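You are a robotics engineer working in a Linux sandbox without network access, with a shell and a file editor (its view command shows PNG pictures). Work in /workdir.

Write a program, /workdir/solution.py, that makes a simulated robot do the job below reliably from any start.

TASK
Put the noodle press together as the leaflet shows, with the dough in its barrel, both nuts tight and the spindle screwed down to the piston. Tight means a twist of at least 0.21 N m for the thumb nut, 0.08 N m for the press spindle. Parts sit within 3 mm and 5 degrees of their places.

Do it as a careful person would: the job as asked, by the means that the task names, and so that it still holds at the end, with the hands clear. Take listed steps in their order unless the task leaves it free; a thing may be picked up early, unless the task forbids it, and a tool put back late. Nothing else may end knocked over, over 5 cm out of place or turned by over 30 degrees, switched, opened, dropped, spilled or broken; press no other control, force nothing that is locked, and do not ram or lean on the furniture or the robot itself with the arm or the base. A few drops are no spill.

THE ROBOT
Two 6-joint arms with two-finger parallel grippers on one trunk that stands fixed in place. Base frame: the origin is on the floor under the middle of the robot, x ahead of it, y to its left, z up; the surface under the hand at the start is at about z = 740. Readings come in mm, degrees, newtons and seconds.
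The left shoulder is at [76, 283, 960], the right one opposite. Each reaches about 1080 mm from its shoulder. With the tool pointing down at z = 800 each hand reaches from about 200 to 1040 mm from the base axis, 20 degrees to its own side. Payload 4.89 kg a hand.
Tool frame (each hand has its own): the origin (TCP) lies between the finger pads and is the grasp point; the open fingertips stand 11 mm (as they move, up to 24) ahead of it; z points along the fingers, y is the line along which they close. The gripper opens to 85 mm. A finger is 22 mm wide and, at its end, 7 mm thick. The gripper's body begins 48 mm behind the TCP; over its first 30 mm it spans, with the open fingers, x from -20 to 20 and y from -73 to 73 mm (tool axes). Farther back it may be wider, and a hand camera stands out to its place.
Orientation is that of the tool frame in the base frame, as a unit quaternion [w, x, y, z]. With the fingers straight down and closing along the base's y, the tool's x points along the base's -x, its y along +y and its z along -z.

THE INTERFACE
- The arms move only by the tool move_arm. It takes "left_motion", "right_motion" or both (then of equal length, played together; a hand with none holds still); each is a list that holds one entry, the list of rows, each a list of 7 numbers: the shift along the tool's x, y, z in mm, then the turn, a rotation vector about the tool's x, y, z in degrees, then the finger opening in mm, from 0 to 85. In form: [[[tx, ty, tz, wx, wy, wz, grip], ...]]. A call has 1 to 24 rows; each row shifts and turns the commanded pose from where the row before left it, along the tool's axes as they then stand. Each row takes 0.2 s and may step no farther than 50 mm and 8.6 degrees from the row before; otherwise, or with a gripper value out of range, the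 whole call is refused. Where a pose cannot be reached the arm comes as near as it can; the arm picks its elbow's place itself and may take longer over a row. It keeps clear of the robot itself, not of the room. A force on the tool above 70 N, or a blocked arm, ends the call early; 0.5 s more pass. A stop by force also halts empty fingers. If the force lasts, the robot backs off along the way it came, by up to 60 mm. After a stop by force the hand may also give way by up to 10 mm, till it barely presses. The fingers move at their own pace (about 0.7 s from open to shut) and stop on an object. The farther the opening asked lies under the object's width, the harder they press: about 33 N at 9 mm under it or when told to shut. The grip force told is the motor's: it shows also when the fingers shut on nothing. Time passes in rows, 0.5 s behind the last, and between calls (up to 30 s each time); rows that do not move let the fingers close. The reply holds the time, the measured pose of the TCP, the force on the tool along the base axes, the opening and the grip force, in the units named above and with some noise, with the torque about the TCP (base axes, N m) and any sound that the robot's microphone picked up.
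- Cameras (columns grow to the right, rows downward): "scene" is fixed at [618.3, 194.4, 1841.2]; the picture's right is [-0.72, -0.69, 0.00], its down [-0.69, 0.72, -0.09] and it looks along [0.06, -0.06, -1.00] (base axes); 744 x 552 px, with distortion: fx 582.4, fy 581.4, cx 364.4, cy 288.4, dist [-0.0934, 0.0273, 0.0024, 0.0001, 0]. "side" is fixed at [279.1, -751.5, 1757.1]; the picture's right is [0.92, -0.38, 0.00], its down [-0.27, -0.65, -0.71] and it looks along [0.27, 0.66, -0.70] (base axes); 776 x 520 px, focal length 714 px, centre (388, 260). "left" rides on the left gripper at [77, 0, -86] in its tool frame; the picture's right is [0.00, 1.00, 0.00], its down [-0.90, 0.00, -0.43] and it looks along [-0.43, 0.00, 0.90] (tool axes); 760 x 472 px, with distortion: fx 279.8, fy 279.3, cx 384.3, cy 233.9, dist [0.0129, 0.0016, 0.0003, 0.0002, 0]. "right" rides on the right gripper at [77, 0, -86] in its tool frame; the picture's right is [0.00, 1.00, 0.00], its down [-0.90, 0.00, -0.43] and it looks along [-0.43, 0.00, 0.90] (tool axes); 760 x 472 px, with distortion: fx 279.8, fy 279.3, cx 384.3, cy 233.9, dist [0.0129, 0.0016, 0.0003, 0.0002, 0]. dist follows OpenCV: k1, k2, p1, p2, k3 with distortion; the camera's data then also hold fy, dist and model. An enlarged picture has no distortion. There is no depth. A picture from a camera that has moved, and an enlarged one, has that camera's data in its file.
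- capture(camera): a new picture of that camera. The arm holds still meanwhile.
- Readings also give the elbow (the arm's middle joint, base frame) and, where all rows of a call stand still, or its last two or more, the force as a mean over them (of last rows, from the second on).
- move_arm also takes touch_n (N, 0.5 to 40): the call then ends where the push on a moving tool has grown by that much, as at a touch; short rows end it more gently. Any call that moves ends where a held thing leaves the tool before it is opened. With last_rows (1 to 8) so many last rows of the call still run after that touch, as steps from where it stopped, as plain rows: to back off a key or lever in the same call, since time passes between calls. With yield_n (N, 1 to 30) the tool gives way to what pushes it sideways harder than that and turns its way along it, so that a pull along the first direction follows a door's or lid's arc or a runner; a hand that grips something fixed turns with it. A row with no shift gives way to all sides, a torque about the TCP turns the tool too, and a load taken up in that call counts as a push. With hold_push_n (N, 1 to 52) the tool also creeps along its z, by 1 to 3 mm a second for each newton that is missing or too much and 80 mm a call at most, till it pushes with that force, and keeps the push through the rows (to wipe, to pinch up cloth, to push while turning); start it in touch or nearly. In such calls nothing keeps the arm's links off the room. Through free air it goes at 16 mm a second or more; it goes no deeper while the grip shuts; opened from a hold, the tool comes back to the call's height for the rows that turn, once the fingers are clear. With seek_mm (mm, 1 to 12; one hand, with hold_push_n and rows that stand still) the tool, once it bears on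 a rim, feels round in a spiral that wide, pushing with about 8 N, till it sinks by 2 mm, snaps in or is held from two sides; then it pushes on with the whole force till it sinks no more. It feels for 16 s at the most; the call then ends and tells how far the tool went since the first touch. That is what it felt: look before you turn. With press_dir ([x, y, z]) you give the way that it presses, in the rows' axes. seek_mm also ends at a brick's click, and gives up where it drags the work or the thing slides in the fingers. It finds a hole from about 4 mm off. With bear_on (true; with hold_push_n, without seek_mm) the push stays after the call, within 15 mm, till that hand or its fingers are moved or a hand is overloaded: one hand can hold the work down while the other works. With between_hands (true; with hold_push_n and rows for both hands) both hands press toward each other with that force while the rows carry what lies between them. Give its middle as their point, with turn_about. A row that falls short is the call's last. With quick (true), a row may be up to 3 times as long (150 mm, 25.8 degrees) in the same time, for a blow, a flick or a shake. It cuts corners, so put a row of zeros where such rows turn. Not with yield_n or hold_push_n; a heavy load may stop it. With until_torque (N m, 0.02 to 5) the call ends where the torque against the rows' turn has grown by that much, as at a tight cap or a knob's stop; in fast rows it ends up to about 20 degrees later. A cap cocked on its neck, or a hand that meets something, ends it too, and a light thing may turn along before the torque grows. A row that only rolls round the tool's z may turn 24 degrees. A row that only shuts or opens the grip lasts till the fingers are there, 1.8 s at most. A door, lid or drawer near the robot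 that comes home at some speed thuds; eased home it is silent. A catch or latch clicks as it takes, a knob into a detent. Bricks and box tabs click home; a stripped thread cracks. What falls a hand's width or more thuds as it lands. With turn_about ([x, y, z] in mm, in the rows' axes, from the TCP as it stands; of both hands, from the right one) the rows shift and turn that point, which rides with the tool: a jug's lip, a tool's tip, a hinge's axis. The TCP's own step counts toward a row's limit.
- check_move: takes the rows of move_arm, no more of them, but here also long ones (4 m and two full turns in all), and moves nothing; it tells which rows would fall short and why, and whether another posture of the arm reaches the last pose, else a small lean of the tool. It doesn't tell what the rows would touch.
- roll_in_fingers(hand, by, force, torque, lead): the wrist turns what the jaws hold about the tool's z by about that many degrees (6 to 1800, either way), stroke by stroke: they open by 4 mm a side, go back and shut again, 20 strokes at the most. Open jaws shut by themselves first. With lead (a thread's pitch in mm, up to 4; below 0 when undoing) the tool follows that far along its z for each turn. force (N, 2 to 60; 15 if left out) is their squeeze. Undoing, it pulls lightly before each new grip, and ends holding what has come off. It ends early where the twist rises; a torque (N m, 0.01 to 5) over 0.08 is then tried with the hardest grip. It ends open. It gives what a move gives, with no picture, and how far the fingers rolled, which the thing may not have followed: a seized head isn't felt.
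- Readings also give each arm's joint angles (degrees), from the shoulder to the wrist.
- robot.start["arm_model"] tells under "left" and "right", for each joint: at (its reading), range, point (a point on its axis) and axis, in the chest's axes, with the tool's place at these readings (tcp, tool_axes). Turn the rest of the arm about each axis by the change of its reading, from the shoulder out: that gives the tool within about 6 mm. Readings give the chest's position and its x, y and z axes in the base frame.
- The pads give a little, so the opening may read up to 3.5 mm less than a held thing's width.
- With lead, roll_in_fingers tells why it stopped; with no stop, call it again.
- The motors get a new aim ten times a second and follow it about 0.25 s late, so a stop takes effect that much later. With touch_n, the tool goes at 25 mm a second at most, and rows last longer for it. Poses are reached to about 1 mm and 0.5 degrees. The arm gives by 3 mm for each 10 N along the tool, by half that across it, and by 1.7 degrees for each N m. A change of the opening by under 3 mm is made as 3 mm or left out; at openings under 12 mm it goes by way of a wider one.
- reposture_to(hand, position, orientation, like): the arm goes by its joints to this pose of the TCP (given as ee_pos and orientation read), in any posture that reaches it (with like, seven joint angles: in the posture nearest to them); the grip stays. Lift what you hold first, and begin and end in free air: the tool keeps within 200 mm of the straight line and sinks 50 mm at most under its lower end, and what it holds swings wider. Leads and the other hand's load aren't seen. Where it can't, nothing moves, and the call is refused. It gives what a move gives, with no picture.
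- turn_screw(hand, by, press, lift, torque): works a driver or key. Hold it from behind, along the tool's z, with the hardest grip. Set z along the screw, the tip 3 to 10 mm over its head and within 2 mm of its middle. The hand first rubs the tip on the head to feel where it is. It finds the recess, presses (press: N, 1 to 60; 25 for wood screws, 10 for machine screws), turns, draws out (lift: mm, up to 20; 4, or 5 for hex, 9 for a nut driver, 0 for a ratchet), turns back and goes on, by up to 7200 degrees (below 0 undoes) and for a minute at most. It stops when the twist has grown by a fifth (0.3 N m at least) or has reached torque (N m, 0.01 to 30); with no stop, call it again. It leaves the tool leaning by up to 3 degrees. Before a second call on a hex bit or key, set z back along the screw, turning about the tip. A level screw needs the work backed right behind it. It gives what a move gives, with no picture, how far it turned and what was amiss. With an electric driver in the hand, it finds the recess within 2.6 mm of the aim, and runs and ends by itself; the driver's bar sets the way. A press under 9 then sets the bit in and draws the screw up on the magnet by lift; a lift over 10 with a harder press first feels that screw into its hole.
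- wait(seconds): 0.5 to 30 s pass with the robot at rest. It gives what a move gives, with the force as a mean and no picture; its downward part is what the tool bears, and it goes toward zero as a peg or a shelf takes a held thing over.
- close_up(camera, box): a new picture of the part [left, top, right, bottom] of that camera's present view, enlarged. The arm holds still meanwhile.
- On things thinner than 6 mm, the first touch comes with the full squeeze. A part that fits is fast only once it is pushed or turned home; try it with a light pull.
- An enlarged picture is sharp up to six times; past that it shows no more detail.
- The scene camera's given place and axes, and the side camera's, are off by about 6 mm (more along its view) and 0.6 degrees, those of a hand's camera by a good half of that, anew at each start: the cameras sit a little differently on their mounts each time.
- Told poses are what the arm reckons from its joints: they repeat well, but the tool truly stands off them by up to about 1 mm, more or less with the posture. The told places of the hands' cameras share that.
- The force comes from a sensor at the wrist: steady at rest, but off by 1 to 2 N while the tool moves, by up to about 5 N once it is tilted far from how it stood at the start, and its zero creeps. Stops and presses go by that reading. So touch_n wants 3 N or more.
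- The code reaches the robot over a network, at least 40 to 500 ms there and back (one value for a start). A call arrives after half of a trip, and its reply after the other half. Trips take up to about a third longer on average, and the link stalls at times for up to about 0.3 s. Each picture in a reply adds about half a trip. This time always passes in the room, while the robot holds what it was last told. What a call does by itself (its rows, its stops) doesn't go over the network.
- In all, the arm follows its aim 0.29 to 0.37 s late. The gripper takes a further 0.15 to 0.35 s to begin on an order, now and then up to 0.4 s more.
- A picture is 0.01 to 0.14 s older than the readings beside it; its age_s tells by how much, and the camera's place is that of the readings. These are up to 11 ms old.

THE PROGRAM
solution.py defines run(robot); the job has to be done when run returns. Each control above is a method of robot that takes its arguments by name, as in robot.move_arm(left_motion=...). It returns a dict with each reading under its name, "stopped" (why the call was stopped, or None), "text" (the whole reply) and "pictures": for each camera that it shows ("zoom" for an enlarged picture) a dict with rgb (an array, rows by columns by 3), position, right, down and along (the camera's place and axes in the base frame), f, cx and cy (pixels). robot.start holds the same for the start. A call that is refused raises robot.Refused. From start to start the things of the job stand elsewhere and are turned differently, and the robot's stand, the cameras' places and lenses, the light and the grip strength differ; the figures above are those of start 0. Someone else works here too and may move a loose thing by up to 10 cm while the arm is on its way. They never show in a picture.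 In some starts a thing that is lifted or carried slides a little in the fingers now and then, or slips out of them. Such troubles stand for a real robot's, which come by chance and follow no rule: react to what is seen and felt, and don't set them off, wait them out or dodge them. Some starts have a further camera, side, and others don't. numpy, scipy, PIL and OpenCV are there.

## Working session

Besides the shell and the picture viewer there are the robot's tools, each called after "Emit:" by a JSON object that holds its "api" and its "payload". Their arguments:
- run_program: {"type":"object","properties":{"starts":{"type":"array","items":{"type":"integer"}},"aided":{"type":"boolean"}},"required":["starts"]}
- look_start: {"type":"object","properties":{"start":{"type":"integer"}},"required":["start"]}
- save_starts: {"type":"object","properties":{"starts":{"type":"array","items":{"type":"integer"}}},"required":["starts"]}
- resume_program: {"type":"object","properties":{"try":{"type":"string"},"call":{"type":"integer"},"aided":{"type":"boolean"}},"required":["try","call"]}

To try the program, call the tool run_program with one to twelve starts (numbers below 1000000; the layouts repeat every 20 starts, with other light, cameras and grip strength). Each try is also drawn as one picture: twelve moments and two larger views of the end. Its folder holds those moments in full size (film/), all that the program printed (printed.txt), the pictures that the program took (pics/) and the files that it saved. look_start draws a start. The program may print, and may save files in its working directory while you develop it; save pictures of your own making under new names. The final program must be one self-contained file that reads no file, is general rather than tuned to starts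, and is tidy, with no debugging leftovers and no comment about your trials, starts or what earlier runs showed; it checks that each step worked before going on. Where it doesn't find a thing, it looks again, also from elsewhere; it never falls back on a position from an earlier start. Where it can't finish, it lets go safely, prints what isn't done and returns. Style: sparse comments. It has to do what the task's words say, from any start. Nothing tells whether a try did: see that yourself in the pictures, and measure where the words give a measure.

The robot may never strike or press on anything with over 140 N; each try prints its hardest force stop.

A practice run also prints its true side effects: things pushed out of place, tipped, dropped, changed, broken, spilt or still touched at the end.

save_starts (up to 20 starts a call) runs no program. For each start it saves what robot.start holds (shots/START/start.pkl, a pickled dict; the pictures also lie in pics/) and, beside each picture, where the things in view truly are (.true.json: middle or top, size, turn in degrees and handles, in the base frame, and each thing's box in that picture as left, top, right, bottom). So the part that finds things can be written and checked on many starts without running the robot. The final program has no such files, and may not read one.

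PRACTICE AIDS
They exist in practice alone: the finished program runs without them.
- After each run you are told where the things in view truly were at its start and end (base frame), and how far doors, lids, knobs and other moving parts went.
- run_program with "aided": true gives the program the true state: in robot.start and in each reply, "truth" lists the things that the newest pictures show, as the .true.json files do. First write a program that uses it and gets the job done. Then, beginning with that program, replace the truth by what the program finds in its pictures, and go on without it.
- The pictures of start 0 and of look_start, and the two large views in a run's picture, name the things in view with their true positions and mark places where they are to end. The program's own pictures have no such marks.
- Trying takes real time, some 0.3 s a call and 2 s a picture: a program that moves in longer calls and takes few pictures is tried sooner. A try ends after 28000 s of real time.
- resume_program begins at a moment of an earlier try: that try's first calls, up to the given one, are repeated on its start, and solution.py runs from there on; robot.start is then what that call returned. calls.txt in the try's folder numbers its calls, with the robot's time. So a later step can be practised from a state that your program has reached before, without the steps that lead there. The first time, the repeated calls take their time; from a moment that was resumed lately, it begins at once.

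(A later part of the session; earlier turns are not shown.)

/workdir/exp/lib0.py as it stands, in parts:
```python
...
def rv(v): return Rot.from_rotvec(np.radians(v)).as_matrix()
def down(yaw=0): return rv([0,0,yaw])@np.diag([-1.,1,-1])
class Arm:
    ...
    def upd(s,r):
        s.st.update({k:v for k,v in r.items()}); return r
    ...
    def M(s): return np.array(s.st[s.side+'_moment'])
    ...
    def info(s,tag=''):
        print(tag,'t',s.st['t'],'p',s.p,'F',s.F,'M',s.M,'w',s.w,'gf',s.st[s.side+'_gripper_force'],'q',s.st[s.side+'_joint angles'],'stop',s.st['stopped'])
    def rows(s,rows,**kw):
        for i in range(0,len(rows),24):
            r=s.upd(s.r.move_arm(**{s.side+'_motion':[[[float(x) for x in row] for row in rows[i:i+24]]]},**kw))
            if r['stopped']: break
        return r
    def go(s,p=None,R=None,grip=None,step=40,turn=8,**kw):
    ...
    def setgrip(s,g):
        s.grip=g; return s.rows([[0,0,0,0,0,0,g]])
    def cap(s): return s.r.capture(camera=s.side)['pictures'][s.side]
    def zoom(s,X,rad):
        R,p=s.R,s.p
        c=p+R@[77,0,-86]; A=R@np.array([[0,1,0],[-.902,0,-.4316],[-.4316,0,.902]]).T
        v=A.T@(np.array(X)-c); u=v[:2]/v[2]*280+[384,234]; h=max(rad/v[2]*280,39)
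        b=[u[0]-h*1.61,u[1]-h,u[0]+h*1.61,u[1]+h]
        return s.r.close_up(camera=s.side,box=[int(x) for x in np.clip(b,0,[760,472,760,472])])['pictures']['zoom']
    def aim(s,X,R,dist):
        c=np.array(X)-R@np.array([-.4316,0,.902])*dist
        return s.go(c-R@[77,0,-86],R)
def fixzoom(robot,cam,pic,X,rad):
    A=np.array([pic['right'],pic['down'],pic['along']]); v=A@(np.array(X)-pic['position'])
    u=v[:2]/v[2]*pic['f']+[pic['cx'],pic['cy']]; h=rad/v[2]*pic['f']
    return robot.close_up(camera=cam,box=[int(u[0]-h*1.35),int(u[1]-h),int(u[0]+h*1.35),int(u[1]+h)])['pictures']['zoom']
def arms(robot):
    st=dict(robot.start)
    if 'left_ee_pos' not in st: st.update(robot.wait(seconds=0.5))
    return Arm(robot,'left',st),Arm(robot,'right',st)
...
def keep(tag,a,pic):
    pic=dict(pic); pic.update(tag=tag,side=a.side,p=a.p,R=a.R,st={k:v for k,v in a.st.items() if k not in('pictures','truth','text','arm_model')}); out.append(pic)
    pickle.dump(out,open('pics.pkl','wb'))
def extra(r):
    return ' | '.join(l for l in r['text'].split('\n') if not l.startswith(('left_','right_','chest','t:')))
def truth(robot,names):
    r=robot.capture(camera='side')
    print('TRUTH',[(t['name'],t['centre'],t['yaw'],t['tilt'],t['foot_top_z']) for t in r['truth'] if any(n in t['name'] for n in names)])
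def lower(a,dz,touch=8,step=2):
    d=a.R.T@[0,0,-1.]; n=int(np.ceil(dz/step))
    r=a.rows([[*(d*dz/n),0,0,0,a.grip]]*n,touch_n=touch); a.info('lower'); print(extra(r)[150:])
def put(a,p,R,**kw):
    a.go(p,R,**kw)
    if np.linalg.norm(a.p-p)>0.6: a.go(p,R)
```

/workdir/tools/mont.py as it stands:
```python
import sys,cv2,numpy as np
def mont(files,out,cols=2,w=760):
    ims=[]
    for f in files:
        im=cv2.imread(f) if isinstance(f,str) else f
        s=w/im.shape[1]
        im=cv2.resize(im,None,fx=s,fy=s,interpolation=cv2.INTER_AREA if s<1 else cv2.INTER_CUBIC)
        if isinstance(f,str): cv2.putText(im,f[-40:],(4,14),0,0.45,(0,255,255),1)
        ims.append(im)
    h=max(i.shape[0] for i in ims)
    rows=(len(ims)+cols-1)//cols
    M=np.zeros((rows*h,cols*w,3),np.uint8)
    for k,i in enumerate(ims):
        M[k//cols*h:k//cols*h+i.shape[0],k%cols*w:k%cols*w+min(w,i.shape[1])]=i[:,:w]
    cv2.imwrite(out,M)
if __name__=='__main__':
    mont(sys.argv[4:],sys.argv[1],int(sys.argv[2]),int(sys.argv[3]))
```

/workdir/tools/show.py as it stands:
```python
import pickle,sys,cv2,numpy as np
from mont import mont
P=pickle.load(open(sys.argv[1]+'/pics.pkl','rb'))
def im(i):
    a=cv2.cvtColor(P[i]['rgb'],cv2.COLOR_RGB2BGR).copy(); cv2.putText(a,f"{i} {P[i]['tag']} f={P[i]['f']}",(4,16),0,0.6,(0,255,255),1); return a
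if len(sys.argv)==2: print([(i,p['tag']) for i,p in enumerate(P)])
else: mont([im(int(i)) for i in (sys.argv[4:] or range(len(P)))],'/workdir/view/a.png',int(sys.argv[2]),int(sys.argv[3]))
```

View /workdir/view/a.png

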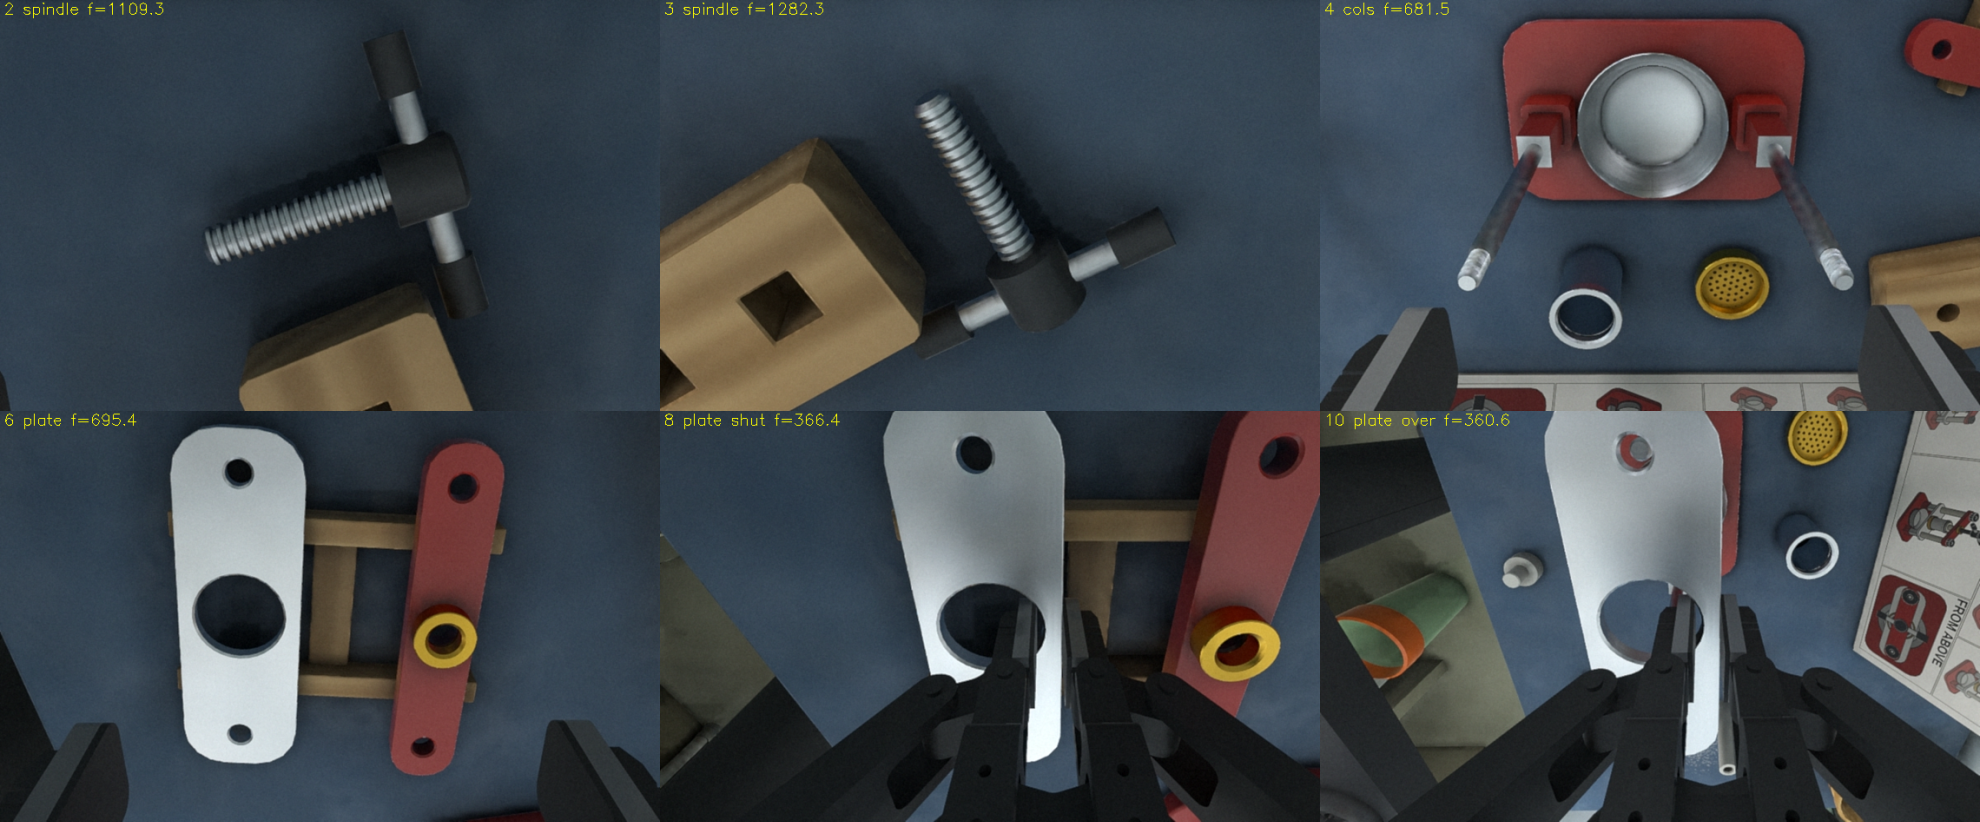

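```bash
cd /workdir
cat exp/lib0.py - > solution.py <<'E'
def run(robot):
    L,Rr=arms(robot)
    foot=np.array([610,60,740.])
    L.setgrip(24); L.go(L.p+[0,0,160],down(-90),step=20)
    def job(a,n,c,zb,dz,op,g,xy,zt,entry,yaw,touch=8,op2=None):
        a.go([c[0],c[1],1010],down(yaw),op); a.aim([c[0],c[1],zb+dz/2],down(yaw),230); keep(n,a,a.zoom([c[0],c[1],zb+dz/2],50))
        a.go([c[0],c[1],zb+dz+50],down(yaw)); put(a,[c[0],c[1],zb+dz],down(yaw),step=15); a.setgrip(g); a.info(n)
        a.go([c[0],c[1],975+dz],down(yaw)); a.go([*xy,975+dz],down(yaw)); keep(n+' held',a,a.zoom(a.p-[0,0,dz*.7],45))
        put(a,[*xy,entry+dz+8],down(yaw),step=15); keep(n+' over',a,a.zoom(a.p-[0,0,dz*.8],50))
        lower(a,entry+8-zt+(4 if g==0 else 0),touch,3); a.setgrip(op2 or op); keep(n+' let',a,a.zoom(a.p-[0,0,dz*.8],50)); a.go([*xy,1020],down(yaw),step=20); truth(robot,[n])
    job(L,'die',[739,118],740,28,70,0,foot[:2],820,828,-45,op2=64)
    job(L,'barrel',[736,14],740,62,70,0,foot[:2],832,841,-45,op2=62)
    L.go([500,450,1080],down(0))
    job(Rr,'dough',[488,-229],744,58,48,28,foot[:2],862,895,45,op2=42)
    job(Rr,'piston',[428,-24],740,44,36,0,foot[:2],882,895,45,touch=4,op2=28)
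    job(Rr,'spacer',[629,-185],740,90,40,0,[610,126],828,952,45,op2=34)
    job(Rr,'spacer',[662,-258],740,90,40,0,[610,-6],828,952,45,op2=34)
    Rr.go([450,-380,1080],down(0))
    c=[580,297]; a=L
    a.go([*c,900],down(-103),50); put(a,[*c,779],down(-103),step=15); a.setgrip(0); a.info('bar'); keep('bar shut',a,a.cap())
    a.go([*c,1000],down(-103)); a.go([610,60,1000],down(-90)); put(a,[610,60,981],down(-90)); keep('bar over',a,a.cap())
    lower(a,40,8,2); a.setgrip(46); a.go([610,60,1050],down(-90)); truth(robot,['bridge','column'])
    for yaw in(0,-60): L.aim(foot+[0,0,200],down(yaw),220); keep('bar on',L,L.zoom(foot+[0,0,200],70))
    L.go([500,450,1080],down(0))
    a=Rr; c=[576,-290]; a.go([*c,900],down(0),50); put(a,[*c,766],down(0),step=15); a.setgrip(0); a.info('nut')
    a.go([*c,1010],down(0)); a.go([610,-6,1010],down(90)); put(a,[610,-6,983],down(90)); keep('nut over',a,a.zoom(a.p-[0,0,30],40))
    lower(a,12,5,1); truth(robot,['nut'])
E
```

```text
(no output)
```

Emit:
{"api": "resume_program", "payload": {"try": "007_start18", "call": 95, "aided": true}}

```text
start 18: the program ran to its end; ended at 405 s after 138 calls; force stops 0; side effects: np nut0 is still touched; picture: runs/008_start18/film.png
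truly, at the start (base frame, mm): steel dish middle [447.0, 65.0, 755.0], turned -9.0 degrees; column middle [721.0, 401.0, 847.0], turned -78.0 degrees; spacer tube middle [629.0, -185.0, 787.0], turned -78.0 degrees; column middle [732.0, 347.0, 847.0], turned -78.0 degrees; spacer tube middle [662.0, -258.0, 787.0], turned -85.0 degrees; cradle plate middle [489.0, 318.0, 760.0], turned -103.0 degrees; bridge bar middle [579.0, 297.0, 767.0], turned -103.0 degrees; brass die middle [739.0, 118.0, 750.0], turned -6.0 degrees; barrel middle [736.0, 14.0, 771.0], turned 68.0 degrees; dough roll middle [488.0, -229.0, 769.0], turned -97.0 degrees; piston middle [428.0, -24.0, 758.0], turned 5.0 degrees; thumb nut middle [576.0, -290.0, 748.0], turned 176.0 degrees; thumb nut middle [425.0, -388.0, 748.0], turned -35.0 degrees; press spindle middle [721.0, 476.0, 754.0], turned -172.0 degrees; plate rest middle [531.0, 309.0, 748.0], turned -103.0 degrees; saucer middle [488.0, -229.0, 746.0], turned -97.0 degrees
truly, at the end (base frame, mm): steel dish middle [609.0, 60.0, 769.0], turned -8.0 degrees; column middle [610.0, 126.0, 853.0], turned -90.0 degrees; spacer tube middle [610.0, 125.0, 875.0], turned -77.0 degrees; column middle [610.0, -6.0, 853.0], turned -90.0 degrees; spacer tube middle [611.0, -6.0, 875.0], turned -85.0 degrees; cradle plate middle [611.0, 60.0, 824.0], turned -90.0 degrees; bridge bar middle [610.0, 61.0, 933.0], turned -90.0 degrees; brass die middle [610.0, 60.0, 830.0], turned -6.0 degrees; barrel middle [609.0, 60.0, 863.0], turned 69.0 degrees; piston middle [610.0, 60.0, 900.0], turned 5.0 degrees; thumb nut middle [610.0, -6.0, 953.0], turned -94.0 degrees; thumb nut middle [425.0, -388.0, 748.0], turned -35.0 degrees; press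 spindle middle [721.0, 476.0, 754.0], turned -172.0 degrees; press foot middle [610.0, 60.0, 759.0], turned -90.0 degrees; saucer middle [488.0, -229.0, 746.0], turned -97.0 degrees; leaflet middle [929.0, 60.0, 873.0], turned -90.0 degrees
0])]
spacer t 287.9 p [ 628.6 -184.7  830.1] F [0.3 0.4 0.8] M [-0.03  0.09  0.01] w 21.8 gf 31.7 q [9.9, 29.1, 0.0, 102.3, 131.4, 90.0, -35.2] stop None
lower t 307.1 p [609.8 125.6 917.9] F [0.6 0.8 1. ] M [-0.05  0.06  0.01] w 21.1 gf 31.4 q [34.9, 42.7, 0.0, 64.0, 106.6, 90.2, -10.2] stop stopped in row 22 (right hand): the force on the tool changed by as much as was asked; the commanded pose now lies on the row's line, as far along as the tool got
ed; the commanded pose now lies on the row's line, as far along as the tool got
TRUTH [('spacer tube', [610.0, 125.0, 875.0], -77.0, 0, [828.0, 922.0]), ('spacer tube', [662.0, -258.0, 787.0], -85.0, 0, [740.0, 834.0])]
spacer t 322.6 p [ 661.7 -258.6  829.6] F [0.2 0.5 0.4] M [-0.04  0.05  0.02] w 22.1 gf 31.9 q [2.6, 29.9, 0.0, 100.9, 130.8, 90.0, -42.7] stop None
lower t 341.7 p [610.3  -6.  917.7] F [-0.2  0.7  0.4] M [-0.11  0.12  0.01] w 22.1 gf 31.6 q [25.7, 30.9, 0.0, 84.0, 115.3, 89.9, -19.5] stop stopped in row 22 (right hand): the force on the tool changed by as much as was asked; the commanded pose now lies on the row's line, as far along as the tool got
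ed; the commanded pose now lies on the row's line, as far along as the tool got
TRUTH [('spacer tube', [610.0, 125.0, 875.0], -77.0, 0, [828.0, 922.0]), ('spacer tube', [611.0, -6.0, 875.0], -85.0, 0, [828.0, 922.0])]
bar t 359.0 p [579.3 296.5 778.9] F [-0.6  0.6 -0.2] M [-0.07  0.    0.02] w 32.0 gf 31.7 q [-1.1, 26.5, 0.0, 117.9, 144.2, 90.2, -104.0] stop None
lower t 371.7 p [609.4  60.1 944.6] F [-0.5  0.5 -1.2] M [-0.09 -0.1   0.02] w 32.0 gf 31.7 q [21.5, 25.6, 0.0, 87.8, 113.4, 90.1, -68.5] stop stopped in row 20 (left hand): the force on the tool changed by as much as was asked; the commanded pose now lies on the row's line, as far along as the tool got
; the commanded pose now lies on the row's line, as far along as the tool got
TRUTH [('column', [610.0, 126.0, 853.0], -90.0, 0, [754.0, 952.0]), ('column', [610.0, -6.0, 853.0], -90.0, 0, [754.0, 952.0]), ('bridge bar', [610.0, 61.0, 933.0], -90.0, 0, [922.0, 944.0])]
nut t 393.3 p [ 576.1 -290.1  766.7] F [0.4 0.6 0.1] M [-0.07  0.08  0.02] w 29.9 gf 31.8 q [-0.6, 27.8, 0.0, 118.9, 147.0, 89.8, -0.3] stop None
lower t 404.1 p [610.3  -6.4 970.8] F [0.1 0.5 0.5] M [-0.08  0.04  0.03] w 29.9 gf 31.5 q [25.8, 28.4, 0.0, 79.5, 108.0, 90.2, -64.5] stop None

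TRUTH [('thumb nut', [610.0, -6.0, 953.0], -94.0, 0, [944.0, 962.0]), ('thumb nut', [425.0, -388.0, 748.0], -35.0, 0, [740.0, 757.0])]
```

```bash
cd /workdir; d=$(ls -d runs/* | tail -1); cut -c1-330 $d/printed.txt | grep -v '^;' | sed 's/q \[[^]]*\]//; s/: the force on.*//' | head -14; tail -2 $d/calls.txt; python3 tools/show.py $d
```

```text
die t 182.0 p [739.1 118.1 767.5] F [-0.7 -0.3 -0.8] M [ 0.03 -0.13  0.  ] w 53.7 gf 31.9  stop None
lower t 193.5 p [610.1  59.9 847.6] F [-0.2  0.2 -0.1] M [0.04 0.03 0.01] w 53.7 gf 31.4  stop stopped in row 7 (left hand)
 the commanded pose now lies on the row's line, as far along as the tool got
TRUTH [('brass die', [610.0, 60.0, 830.0], -7.0, 0, [820.0, 841.0])]
barrel t 208.1 p [736.2  13.9 802. ] F [-0.5  0.2  0.5] M [-0.02 -0.05  0.  ] w 49.0 gf 31.2  stop None
lower t 219.6 p [610.1  59.7 894.1] F [-0.6 -0.1  1.5] M [ 0.11 -0.07  0.02] w 49.0 gf 31.3  stop stopped in row 7 (left hand)
 the commanded pose now lies on the row's line, as far along as the tool got
TRUTH [('barrel', [609.0, 60.0, 863.0], 69.0, 0, [832.0, 894.0])]
dough t 237.3 p [ 488.2 -228.8  802.5] F [0.6 0.7 0.2] M [-0.09  0.1   0.  ] w 30.9 gf 0.0  stop stopped in row 1 (right hand): the held thing left the tool; the commanded pose is now the measured one
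lower t 248.7 p [609.6  59.9 921.1] F [0.2 0.2 0.2] M [-0.02  0.05  0.01] w 27.9 gf 2.7  stop None

TRUTH [('dough roll', [609.0, 60.0, 857.0], -94.0, 0, [832.0, 882.0])]
piston t 262.6 p [428.4 -23.9 784.1] F [0.3 0.3 0.7] M [-0.02  0.03  0.  ] w 18.0 gf 31.5  stop None
lower t 274.1 p [610.1  60.4 925.4] F [0.2 0.  0.5] M [0.01 0.04 0.01] w 18.0 gf 31.6  stop stopped in row 9 (right hand)
232 404.1 s move_arm
233 404.4 s capture
[(0, 'die'), (1, 'die held'), (2, 'die over'), (3, 'die let'), (4, 'barrel'), (5, 'barrel held'), (6, 'barrel over'), (7, 'barrel let'), (8, 'dough'), (9, 'dough held'), (10, 'dough over'), (11, 'dough let'), (12, 'piston'), (13, 'piston held'), (14, 'piston over'), (15, 'piston let'), (16, 'spacer'), (17, 'spacer held'), (18, 'spacer over'), (19, 'spacer let'), (20, 'spacer'), (21, 'spacer held'), (22, 'spacer over'), (23, 'spacer let'), (24, 'bar shut'), (25, 'bar over'), (26, 'bar on'), (27, 'bar on'), (28, 'nut over')]
```

```bash
cd /workdir
cat exp/lib0.py - > solution.py <<'E'
def run(robot):
    L,a=arms(robot)
    lower(a,12,5,1); truth(robot,['nut'])
    for k in range(3):
        t=time.time()
        r=a.upd(robot.roll_in_fingers(hand='right',by=1800,force=20,torque=0.3,lead=1.25)); a.info('roll'); print(extra(r),time.time()-t); truth(robot,['nut'])
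        if 'twist' in extra(r): break
    a.grip=a.w
    keep('nut done',a,a.zoom(a.p-[0,0,20],40))
    a.go(None,down(90),turn=8)
    a.setgrip(0); a.info()
    for k in range(6):
        r=a.rows([[0,0,0,0,0,1,0]]*2+[[0,0,0,0,0,0,0]]*3); a.info('twist'); print(extra(r))
        if abs(a.M[2])>0.5: break
    truth(robot,['nut','col'])
E
```

```text
(no output)
```

Emit:
{"api": "resume_program", "payload": {"try": "008_start18", "call": 232, "aided": true}}

```text
start 18: the program ran to its end; ended at 590 s after 18 calls; force stops 0; side effects: np nut0 is still touched; picture: runs/009_start18/film.png
truly, at the start (base frame, mm): steel dish middle [447.0, 65.0, 755.0], turned -9.0 degrees; column middle [721.0, 401.0, 847.0], turned -78.0 degrees; spacer tube middle [629.0, -185.0, 787.0], turned -78.0 degrees; column middle [732.0, 347.0, 847.0], turned -78.0 degrees; spacer tube middle [662.0, -258.0, 787.0], turned -85.0 degrees; cradle plate middle [489.0, 318.0, 760.0], turned -103.0 degrees; bridge bar middle [579.0, 297.0, 767.0], turned -103.0 degrees; brass die middle [739.0, 118.0, 750.0], turned -6.0 degrees; barrel middle [736.0, 14.0, 771.0], turned 68.0 degrees; dough roll middle [488.0, -229.0, 769.0], turned -97.0 degrees; piston middle [428.0, -24.0, 758.0], turned 5.0 degrees; thumb nut middle [576.0, -290.0, 748.0], turned 176.0 degrees; thumb nut middle [425.0, -388.0, 748.0], turned -35.0 degrees; press spindle middle [721.0, 476.0, 754.0], turned -172.0 degrees; plate rest middle [531.0, 309.0, 748.0], turned -103.0 degrees; saucer middle [488.0, -229.0, 746.0], turned -97.0 degrees
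truly, at the end (base frame, mm): steel dish middle [609.0, 60.0, 769.0], turned -8.0 degrees; column middle [610.0, 126.0, 853.0], turned -90.0 degrees; spacer tube middle [611.0, 125.0, 875.0], turned -78.0 degrees; column middle [610.0, -6.0, 853.0], turned -92.0 degrees; spacer tube middle [610.0, -6.0, 875.0], turned -85.0 degrees; cradle plate middle [611.0, 60.0, 824.0], turned -90.0 degrees; bridge bar middle [610.0, 60.0, 933.0], turned -90.0 degrees; brass die middle [610.0, 60.0, 830.0], turned -7.0 degrees; barrel middle [609.0, 60.0, 863.0], turned 68.0 degrees; piston middle [610.0, 60.0, 900.0], turned 5.0 degrees; thumb nut middle [610.0, -6.0, 942.0], turned -116.0 degrees; thumb nut middle [425.0, -388.0, 748.0], turned -35.0 degrees; press spindle middle [721.0, 476.0, 754.0], turned -172.0 degrees; press foot middle [610.0, 60.0, 759.0], turned -90.0 degrees; saucer middle [488.0, -229.0, 746.0], turned -97.0 degrees; leaflet middle [929.0, 60.0, 873.0], turned -90.0 degrees
.0]), ('thumb nut', [425.0, -388.0, 748.0], -35.0, 0, [740.0, 757.0])]
roll t 542.0 p [609.8  -5.8 961.7] F [0.4 0.3 0. ] M [-0.04  0.06  0.02] w 44.9 gf 0.0 q [25.7, 28.8, 0.0, 80.4, 109.1, 89.7, 155.5] stop None
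fingers rolled: 900.0 | strokes: 6 158.54087686538696
TRUTH [('thumb nut', [610.0, -6.0, 943.0], 48.0, 0, [934.0, 951.0]), ('thumb nut', [425.0, -388.0, 748.0], -35.0, 0, [740.0, 757.0])]
roll t 569.7 p [610.4  -6.1 961.7] F [0.7 0.7 0.4] M [-0.1   0.12  0.01] w 45.2 gf 0.0 q [25.5, 28.8, 0.0, 80.3, 109.0, 89.3, 87.1] stop the twist at the wrist rose to the torque asked for
fingers rolled: 131.0 | strokes: 3 | stopped: the twist at the wrist rose to the torque asked for 76.01127314567566
TRUTH [('thumb nut', [610.0, -6.0, 942.0], -108.0, 0, [934.0, 951.0]), ('thumb nut', [425.0, -388.0, 748.0], -35.0, 0, [740.0, 757.0])]
 t 577.1 p [610.2  -5.9 961.9] F [1.  0.9 0.6] M [-0.14  0.17  0.01] w 29.2 gf 32.0 q [25.8, 28.9, 0.0, 80.2, 109.1, 90.2, -64.2] stop None
twist t 579.1 p [610.1  -5.9 961.9] F [0.6 0.4 0.3] M [-0.05  0.12  0.22] w 29.2 gf 32.2 q [25.8, 28.9, 0.0, 80.2, 109.1, 90.2, -62.8] stop None
right joints allow a turn about the tool's z of: [230.0, -110.0]
twist t 581.1 p [610.1  -5.9 961.9] F [0.9 0.4 0. ] M [-0.04  0.16  0.27] w 29.2 gf 31.9 q [25.8, 28.9, 0.0, 80.2, 109.1, 90.2, -60.8] stop None
right joints allow a turn about the tool's z of: [230.0, -110.0]
twist t 583.1 p [610.1  -5.8 961.9] F [0.4 1.  0.2] M [-0.13  0.09  0.29] w 29.2 gf 31.6 q [25.8, 28.9, 0.0, 80.2, 109.0, 90.2, -59.0] stop None
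right joints allow a turn about the tool's z of: [230.0, -110.0]
twist t 585.1 p [610.1  -5.7 961.9] F [0.6 0.9 0.1] M [-0.1   0.09  0.3 ] w 28.9 gf 31.7 q [25.9, 28.9, 0.0, 80.2, 109.0, 90.2, -56.8] stop None
right joints allow a turn about the tool's z of: [230.0, -110.0]
twist t 587.0 p [610.1  -5.7 961.9] F [0.3 1.1 0.5] M [-0.14  0.06  0.32] w 28.9 gf 31.5 q [25.9, 28.9, 0.0, 80.2, 109.0, 90.2, -55.1] stop None
right joints allow a turn about the tool's z of: [230.0, -120.0]
twist t 589.0 p [610.1  -5.6 961.9] F [0.7 0.8 0.6] M [-0.09  0.1   0.38] w 28.9 gf 31.8 q [25.9, 28.9, 0.0, 80.1, 109.0, 90.2, -53.0] stop None
right joints allow a turn about the tool's z of: [220.0, -120.0]
TRUTH [('column', [610.0, 126.0, 853.0], -90.0, 0, [754.0, 952.0]), ('column', [610.0, -6.0, 853.0], -92.0, 0, [754.0, 952.0]), ('thumb nut', [610.0, -6.0, 942.0], -116.0, 0, [934.0, 951.0]), ('thumb nut', [425.0, -388.0, 748.0], -35.0, 0, [740.0, 757.0])]
```

```bash
cd /workdir; d=$(ls -d runs/* | tail -1); cut -c1-330 $d/printed.txt | head -7; tail -18 $d/calls.txt | tr '\n' ';'
```

```text
lower t 405.7 p [610.   -6.2 968.1] F [0.1 0.3 1.1] M [-0.01  0.06  0.02] w 29.9 gf 31.4 q [25.8, 28.5, 0.0, 79.8, 108.3, 90.1, -64.5] stop stopped in row 4 (right hand): the force on the tool changed by as much as was asked; the commanded pose now lies on the row's line, as far along as the tool got
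d; the commanded pose now lies on the row's line, as far along as the tool got
TRUTH [('thumb nut', [610.0, -6.0, 950.0], -94.0, 0, [941.0, 958.0]), ('thumb nut', [425.0, -388.0, 748.0], -35.0, 0, [740.0, 757.0])]
roll t 474.2 p [610.4  -6.3 965.1] F [ 0.4  0.9 -0.3] M [-0.13  0.07  0.02] w 44.9 gf 0.0 q [25.9, 28.7, 0.0, 80.0, 108.7, 90.5, 155.3] stop None
fingers rolled: 1120.0 | strokes: 7 172.55882239341736
TRUTH [('thumb nut', [610.0, -6.0, 946.0], -133.0, 0, [938.0, 955.0]), ('thumb nut', [425.0, -388.0, 748.0], -35.0, 0, [740.0, 757.0])]
roll t 542.0 p [609.8  -5.8 961.7] F [0.4 0.3 0. ] M [-0.04  0.06  0.02] w 44.9 gf 0.0 q [25.7, 28.8, 0.0, 80.4, 109.1, 89.7, 155.5] stop None
233 405.7 s move_arm;234 406.0 s capture;235 474.2 s roll_in_fingers;236 474.5 s capture;237 542.0 s roll_in_fingers;238 542.3 s capture;239 569.7 s roll_in_fingers;240 570.0 s capture;241 570.4 s close_up;242 575.4 s move_arm;243 577.1 s move_arm;244 579.1 s move_arm;245 581.1 s move_arm;246 583.1 s move_arm;247 585.1 s move_arm;248 587.0 s move_arm;249 589.0 s move_arm;250 589.3 s capture;
```

```bash
cd /workdir
cat exp/lib0.py - > solution.py <<'E'
def run(robot):
    L,a=arms(robot)
    Z=lambda g:[0,0,0,0,0,0,g]
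    a.rows([[0,0,0,0,0,-21,0]]*5); a.info()
    lower(a,12,5,1)
    for k in range(8):
        r=a.rows(([[0,0,.7,0,0,0,0]] if k==0 else [])+[[0,0,1.25/15,0,0,24,0]]*14,until_torque=0.1); a.info('turn')
        if r['stopped']: print(extra(r)); break
        try: a.rows([Z(40)]+[[0,0,0,0,0,-48,40]]*7+[Z(40),Z(0)],quick=True)
        except robot.Refused as e:
            print(e); a.rows([Z(40)]+[[0,0,0,0,0,-24,40]]*14+[Z(40),Z(0)])
        a.info('back')
    truth(robot,['nut'])
    r=a.rows([Z(0)]*3); a.info('still')
    r=a.rows([[0,0,0,0,0,2,0]]*24,until_torque=max(.02,0.3-a.M[2])); a.info('tight'); print(extra(r));r=a.rows([Z(0)]*3); a.info('still')
    a.setgrip(44); truth(robot,['nut']); a.go(a.p+[0,0,80]); a.go([450,-380,1080],down(0))
    a=L; c=np.array([721,476,754.]); ax=rv([0,0,-172+180])@[1,0,0]
    S=np.array([[0,0,-1.],np.cross(ax,[0,0,-1.]),ax]).T; tip=c-46*ax
    a.go([650,480,1000],down(8),30)
    R=down(8)@rv([0,35,0]); print(R[:,2],ax)
    g=tip+ax*48-R[:,2]*15+[0,0,1]
    a.go(g-R[:,2]*60,R); put(a,g,R,step=10); a.setgrip(0); a.info('spindle'); keep('spindle shut',a,a.cap())
    a.go(g+[0,0,150],R); truth(robot,['spindle'])
    G=S.T@R; o=S.T@(g-tip)
    S2=rv([0,0,-20])@np.array([ax,np.cross([0,0,1.],ax),[0,0,1.]]).T; hole=np.array([732,347,778.])+rv([0,0,-78])@[75,0,0]
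    a.go(hole+S2@o+[0,0,100],S2@G); keep('spindle held',a,a.cap()); truth(robot,['spindle','holder'])
    a.go(hole+S2@o+[0,0,10],S2@G); keep('spindle over',a,a.zoom(hole+[0,0,40],60)); truth(robot,['spindle','holder']); print(hole)
    fixzoom(robot,'scene',robot.capture(camera='scene')['pictures']['scene'],hole,70)
E
```

```text
(no output)
```

Emit:
{"api": "resume_program", "payload": {"try": "008_start18", "call": 232, "aided": true}}

```text
start 18: the program ran to its end; ended at 506 s after 44 calls; force stops 0; side effects: np screw is still touched; picture: runs/010_start18/film.png
truly, at the start (base frame, mm): steel dish middle [447.0, 65.0, 755.0], turned -9.0 degrees; column middle [721.0, 401.0, 847.0], turned -78.0 degrees; spacer tube middle [629.0, -185.0, 787.0], turned -78.0 degrees; column middle [732.0, 347.0, 847.0], turned -78.0 degrees; spacer tube middle [662.0, -258.0, 787.0], turned -85.0 degrees; cradle plate middle [489.0, 318.0, 760.0], turned -103.0 degrees; bridge bar middle [579.0, 297.0, 767.0], turned -103.0 degrees; brass die middle [739.0, 118.0, 750.0], turned -6.0 degrees; barrel middle [736.0, 14.0, 771.0], turned 68.0 degrees; dough roll middle [488.0, -229.0, 769.0], turned -97.0 degrees; piston middle [428.0, -24.0, 758.0], turned 5.0 degrees; thumb nut middle [576.0, -290.0, 748.0], turned 176.0 degrees; thumb nut middle [425.0, -388.0, 748.0], turned -35.0 degrees; press spindle middle [721.0, 476.0, 754.0], turned -172.0 degrees; plate rest middle [531.0, 309.0, 748.0], turned -103.0 degrees; saucer middle [488.0, -229.0, 746.0], turned -97.0 degrees
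truly, at the end (base frame, mm): steel dish middle [609.0, 60.0, 769.0], turned -8.0 degrees; column middle [610.0, 126.0, 853.0], turned -90.0 degrees; spacer tube middle [610.0, 126.0, 875.0], turned -77.0 degrees; column middle [610.0, -6.0, 853.0], turned -92.0 degrees; spacer tube middle [611.0, -6.0, 875.0], turned -85.0 degrees; cradle plate middle [610.0, 60.0, 824.0], turned -90.0 degrees; bridge bar middle [610.0, 61.0, 933.0], turned -90.0 degrees; brass die middle [610.0, 60.0, 830.0], turned -6.0 degrees; barrel middle [609.0, 60.0, 863.0], turned 69.0 degrees; piston middle [610.0, 60.0, 900.0], turned 5.0 degrees; thumb nut middle [610.0, -6.0, 942.0], turned -11.0 degrees; thumb nut middle [425.0, -388.0, 748.0], turned -35.0 degrees; press spindle middle [750.0, 273.0, 836.0], turned 167.0 degrees; column holder middle [735.0, 332.0, 759.0], turned -78.0 degrees; plate rest middle [531.0, 309.0, 748.0], turned -103.0 degrees; press foot middle [610.0, 60.0, 759.0], turned -90.0 degrees
0. ] F [0.6 0.9 0.4] M [-0.04  0.12  0.03] w 29.6 gf 31.5 q [25.7, 28.9, 0.0, 80.4, 109.2, 90.1, -169.5] stop None
turn t 464.6 p [610.2  -6.3 958.8] F [-0.1  1.2  0. ] M [-0.05  0.07  0.05] w 29.6 gf 32.2 q [25.7, 28.9, 0.0, 80.7, 109.7, 90.0, 166.6] stop None
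row 2 steps farther than a row can; nothing moved
back t 470.6 p [610.2  -6.1 958.8] F [0.4 1.  0.1] M [-0.09  0.09  0.02] w 29.2 gf 31.8 q [25.7, 29.0, 0.0, 80.5, 109.4, 89.9, -169.4] stop None
turn t 473.1 p [610.   -6.6 958.3] F [ 0.7 -0.9  0.3] M [-0.13  0.12 -0.2 ] w 28.9 gf 31.5 q [25.7, 28.8, 0.0, 80.9, 109.9, 89.9, -16.0] stop stopped in row 8 (right hand): the torque grew by the amount asked; the commanded pose is now the measured one
right joints allow a turn about the tool's z of: [190.0, -150.0] | stopped in row 8 (right hand): the torque grew by the amount asked; the commanded pose is now the measured one
TRUTH [('thumb nut', [611.0, -6.0, 942.0], 1.0, 0, [934.0, 951.0]), ('thumb nut', [425.0, -388.0, 748.0], -35.0, 0, [740.0, 757.0])]
still t 475.2 p [609.9  -6.3 958.3] F [ 0.3 -1.9 -0.1] M [-0.12  0.06 -0.16] w 28.9 gf 32.3 q [25.7, 28.8, 0.0, 80.9, 109.9, 89.9, -20.1] stop None
tight t 479.2 p [609.7  -6.1 958.3] F [ 0.1 -0.4  0.4] M [ 0.    0.09 -0.17] w 28.9 gf 31.8 q [25.8, 28.9, 0.0, 80.8, 109.9, 90.0, -7.3] stop stopped in row 8 (right hand): the torque grew by the amount asked; the commanded pose is now the measured one
right joints allow a turn about the tool's z of: [180.0, -160.0] | stopped in row 8 (right hand): the torque grew by the amount asked; the commanded pose is now the measured one
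still t 480.8 p [609.7  -6.1 958.3] F [0.4 0.4 0.4] M [-0.03  0.06 -0.11] w 28.9 gf 32.0 q [25.8, 28.8, 0.0, 80.9, 109.9, 90.0, -7.5] stop None
TRUTH [('thumb nut', [610.0, -6.0, 942.0], -11.0, 0, [934.0, 951.0]), ('thumb nut', [425.0, -388.0, 748.0], -35.0, 0, [740.0, 757.0])]
[-0.56799443 -0.07982641 -0.81915204] [0.99026807 0.1391731  0.        ]
spindle t 495.8 p [732.  477.7 768.5] F [0.7 0.4 3. ] M [-0.06  0.07  0.09] w 13.6 gf 31.7 q [-15.0, 58.1, 0.0, 56.1, 79.7, 93.9, -5.7] stop None
TRUTH [('press spindle', [723.0, 476.0, 902.0], 65.0, 91, [887.0, 917.0])]
TRUTH [('press spindle', [749.0, 273.0, 926.0], 167.0, 0, [880.0, 972.0]), ('column holder', [735.0, 332.0, 759.0], -78.0, 0, [740.0, 778.0])]
TRUTH [('press spindle', [750.0, 273.0, 836.0], 167.0, 0, [789.0, 882.0]), ('column holder', [735.0, 332.0, 759.0], -78.0, 0, [740.0, 778.0])]
[747.59337681 273.63892994 778.        ]
```

```bash
cd /workdir; d=$(ls -d runs/* | tail -1); cut -c1-330 $d/printed.txt | head -16; tail -3 $d/calls.txt | tr '\n' ';'; python3 tools/show.py $d 3 660
```

```text
 t 406.1 p [610.6  -6.4 971.2] F [ 0.5  0.5 -0.1] M [-0.08  0.08  0.03] w 29.9 gf 31.4 q [25.7, 28.4, 0.0, 79.6, 108.1, 90.0, -169.1] stop None
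lower t 408.5 p [610.1  -6.3 968.2] F [0.4 0.9 1.1] M [-0.01  0.06  0.02] w 29.9 gf 31.9 q [25.7, 28.5, 0.0, 79.9, 108.5, 90.0, -169.6] stop stopped in row 7 (right hand): the force on the tool changed by as much as was asked; the commanded pose now lies on the row's line, as far along as the tool got
the commanded pose now lies on the row's line, as far along as the tool got
turn t 413.3 p [610.   -6.1 966.9] F [0.4 0.9 3.1] M [-0.02  0.08  0.05] w 29.9 gf 32.3 q [25.8, 28.5, 0.0, 80.0, 108.7, 90.1, 166.8] stop None
row 2 steps farther than a row can; nothing moved
back t 419.2 p [610.   -6.2 965.9] F [0.4 0.8 0.4] M [-0.09  0.08  0.02] w 29.6 gf 32.2 q [25.8, 28.6, 0.0, 79.9, 108.5, 90.1, -169.3] stop None
turn t 423.8 p [610.1  -6.4 964.9] F [-0.3  0.9  0.3] M [-0.09  0.08  0.05] w 29.6 gf 31.6 q [25.7, 28.6, 0.0, 80.2, 108.9, 90.0, 166.6] stop None
row 2 steps farther than a row can; nothing moved
back t 429.6 p [610.1  -6.2 964.9] F [0.1 0.9 0.9] M [-0.09  0.06  0.02] w 28.9 gf 31.7 q [25.7, 28.7, 0.0, 80.1, 108.8, 90.1, -169.2] stop None
turn t 435.0 p [610.2  -6.1 963.6] F [0.5 0.3 0.3] M [-0.02  0.11  0.06] w 28.9 gf 31.6 q [25.8, 28.7, 0.0, 80.2, 109.0, 90.1, 166.5] stop None
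row 2 steps farther than a row can; nothing moved
back t 440.9 p [609.9  -6.3 963.3] F [0.2 0.4 0.1] M [0.02 0.06 0.02] w 29.6 gf 32.1 q [25.7, 28.7, 0.0, 80.2, 108.9, 89.9, -169.6] stop None
turn t 445.4 p [610.   -6.3 961.9] F [ 0.2  0.3 -0.1] M [-0.04  0.06  0.04] w 29.6 gf 31.6 q [25.7, 28.8, 0.0, 80.4, 109.2, 90.0, 166.5] stop None
row 2 steps farther than a row can; nothing moved
back t 451.2 p [610.1  -6.1 962. ] F [0.6 0.8 0.9] M [-0.06  0.09  0.03] w 29.9 gf 31.6 q [25.8, 28.9, 0.0, 80.1, 108.9, 90.2, -169.3] stop None
turn t 455.0 p [609.9  -6.3 960.9] F [0.9 1.2 3.2] M [-0.06  0.16  0.05] w 29.9 gf 31.7 q [25.7, 28.8, 0.0, 80.6, 109.5, 90.1, 166.7] stop None
268 505.0 s capture;269 505.5 s capture;270 505.9 s close_up;
```

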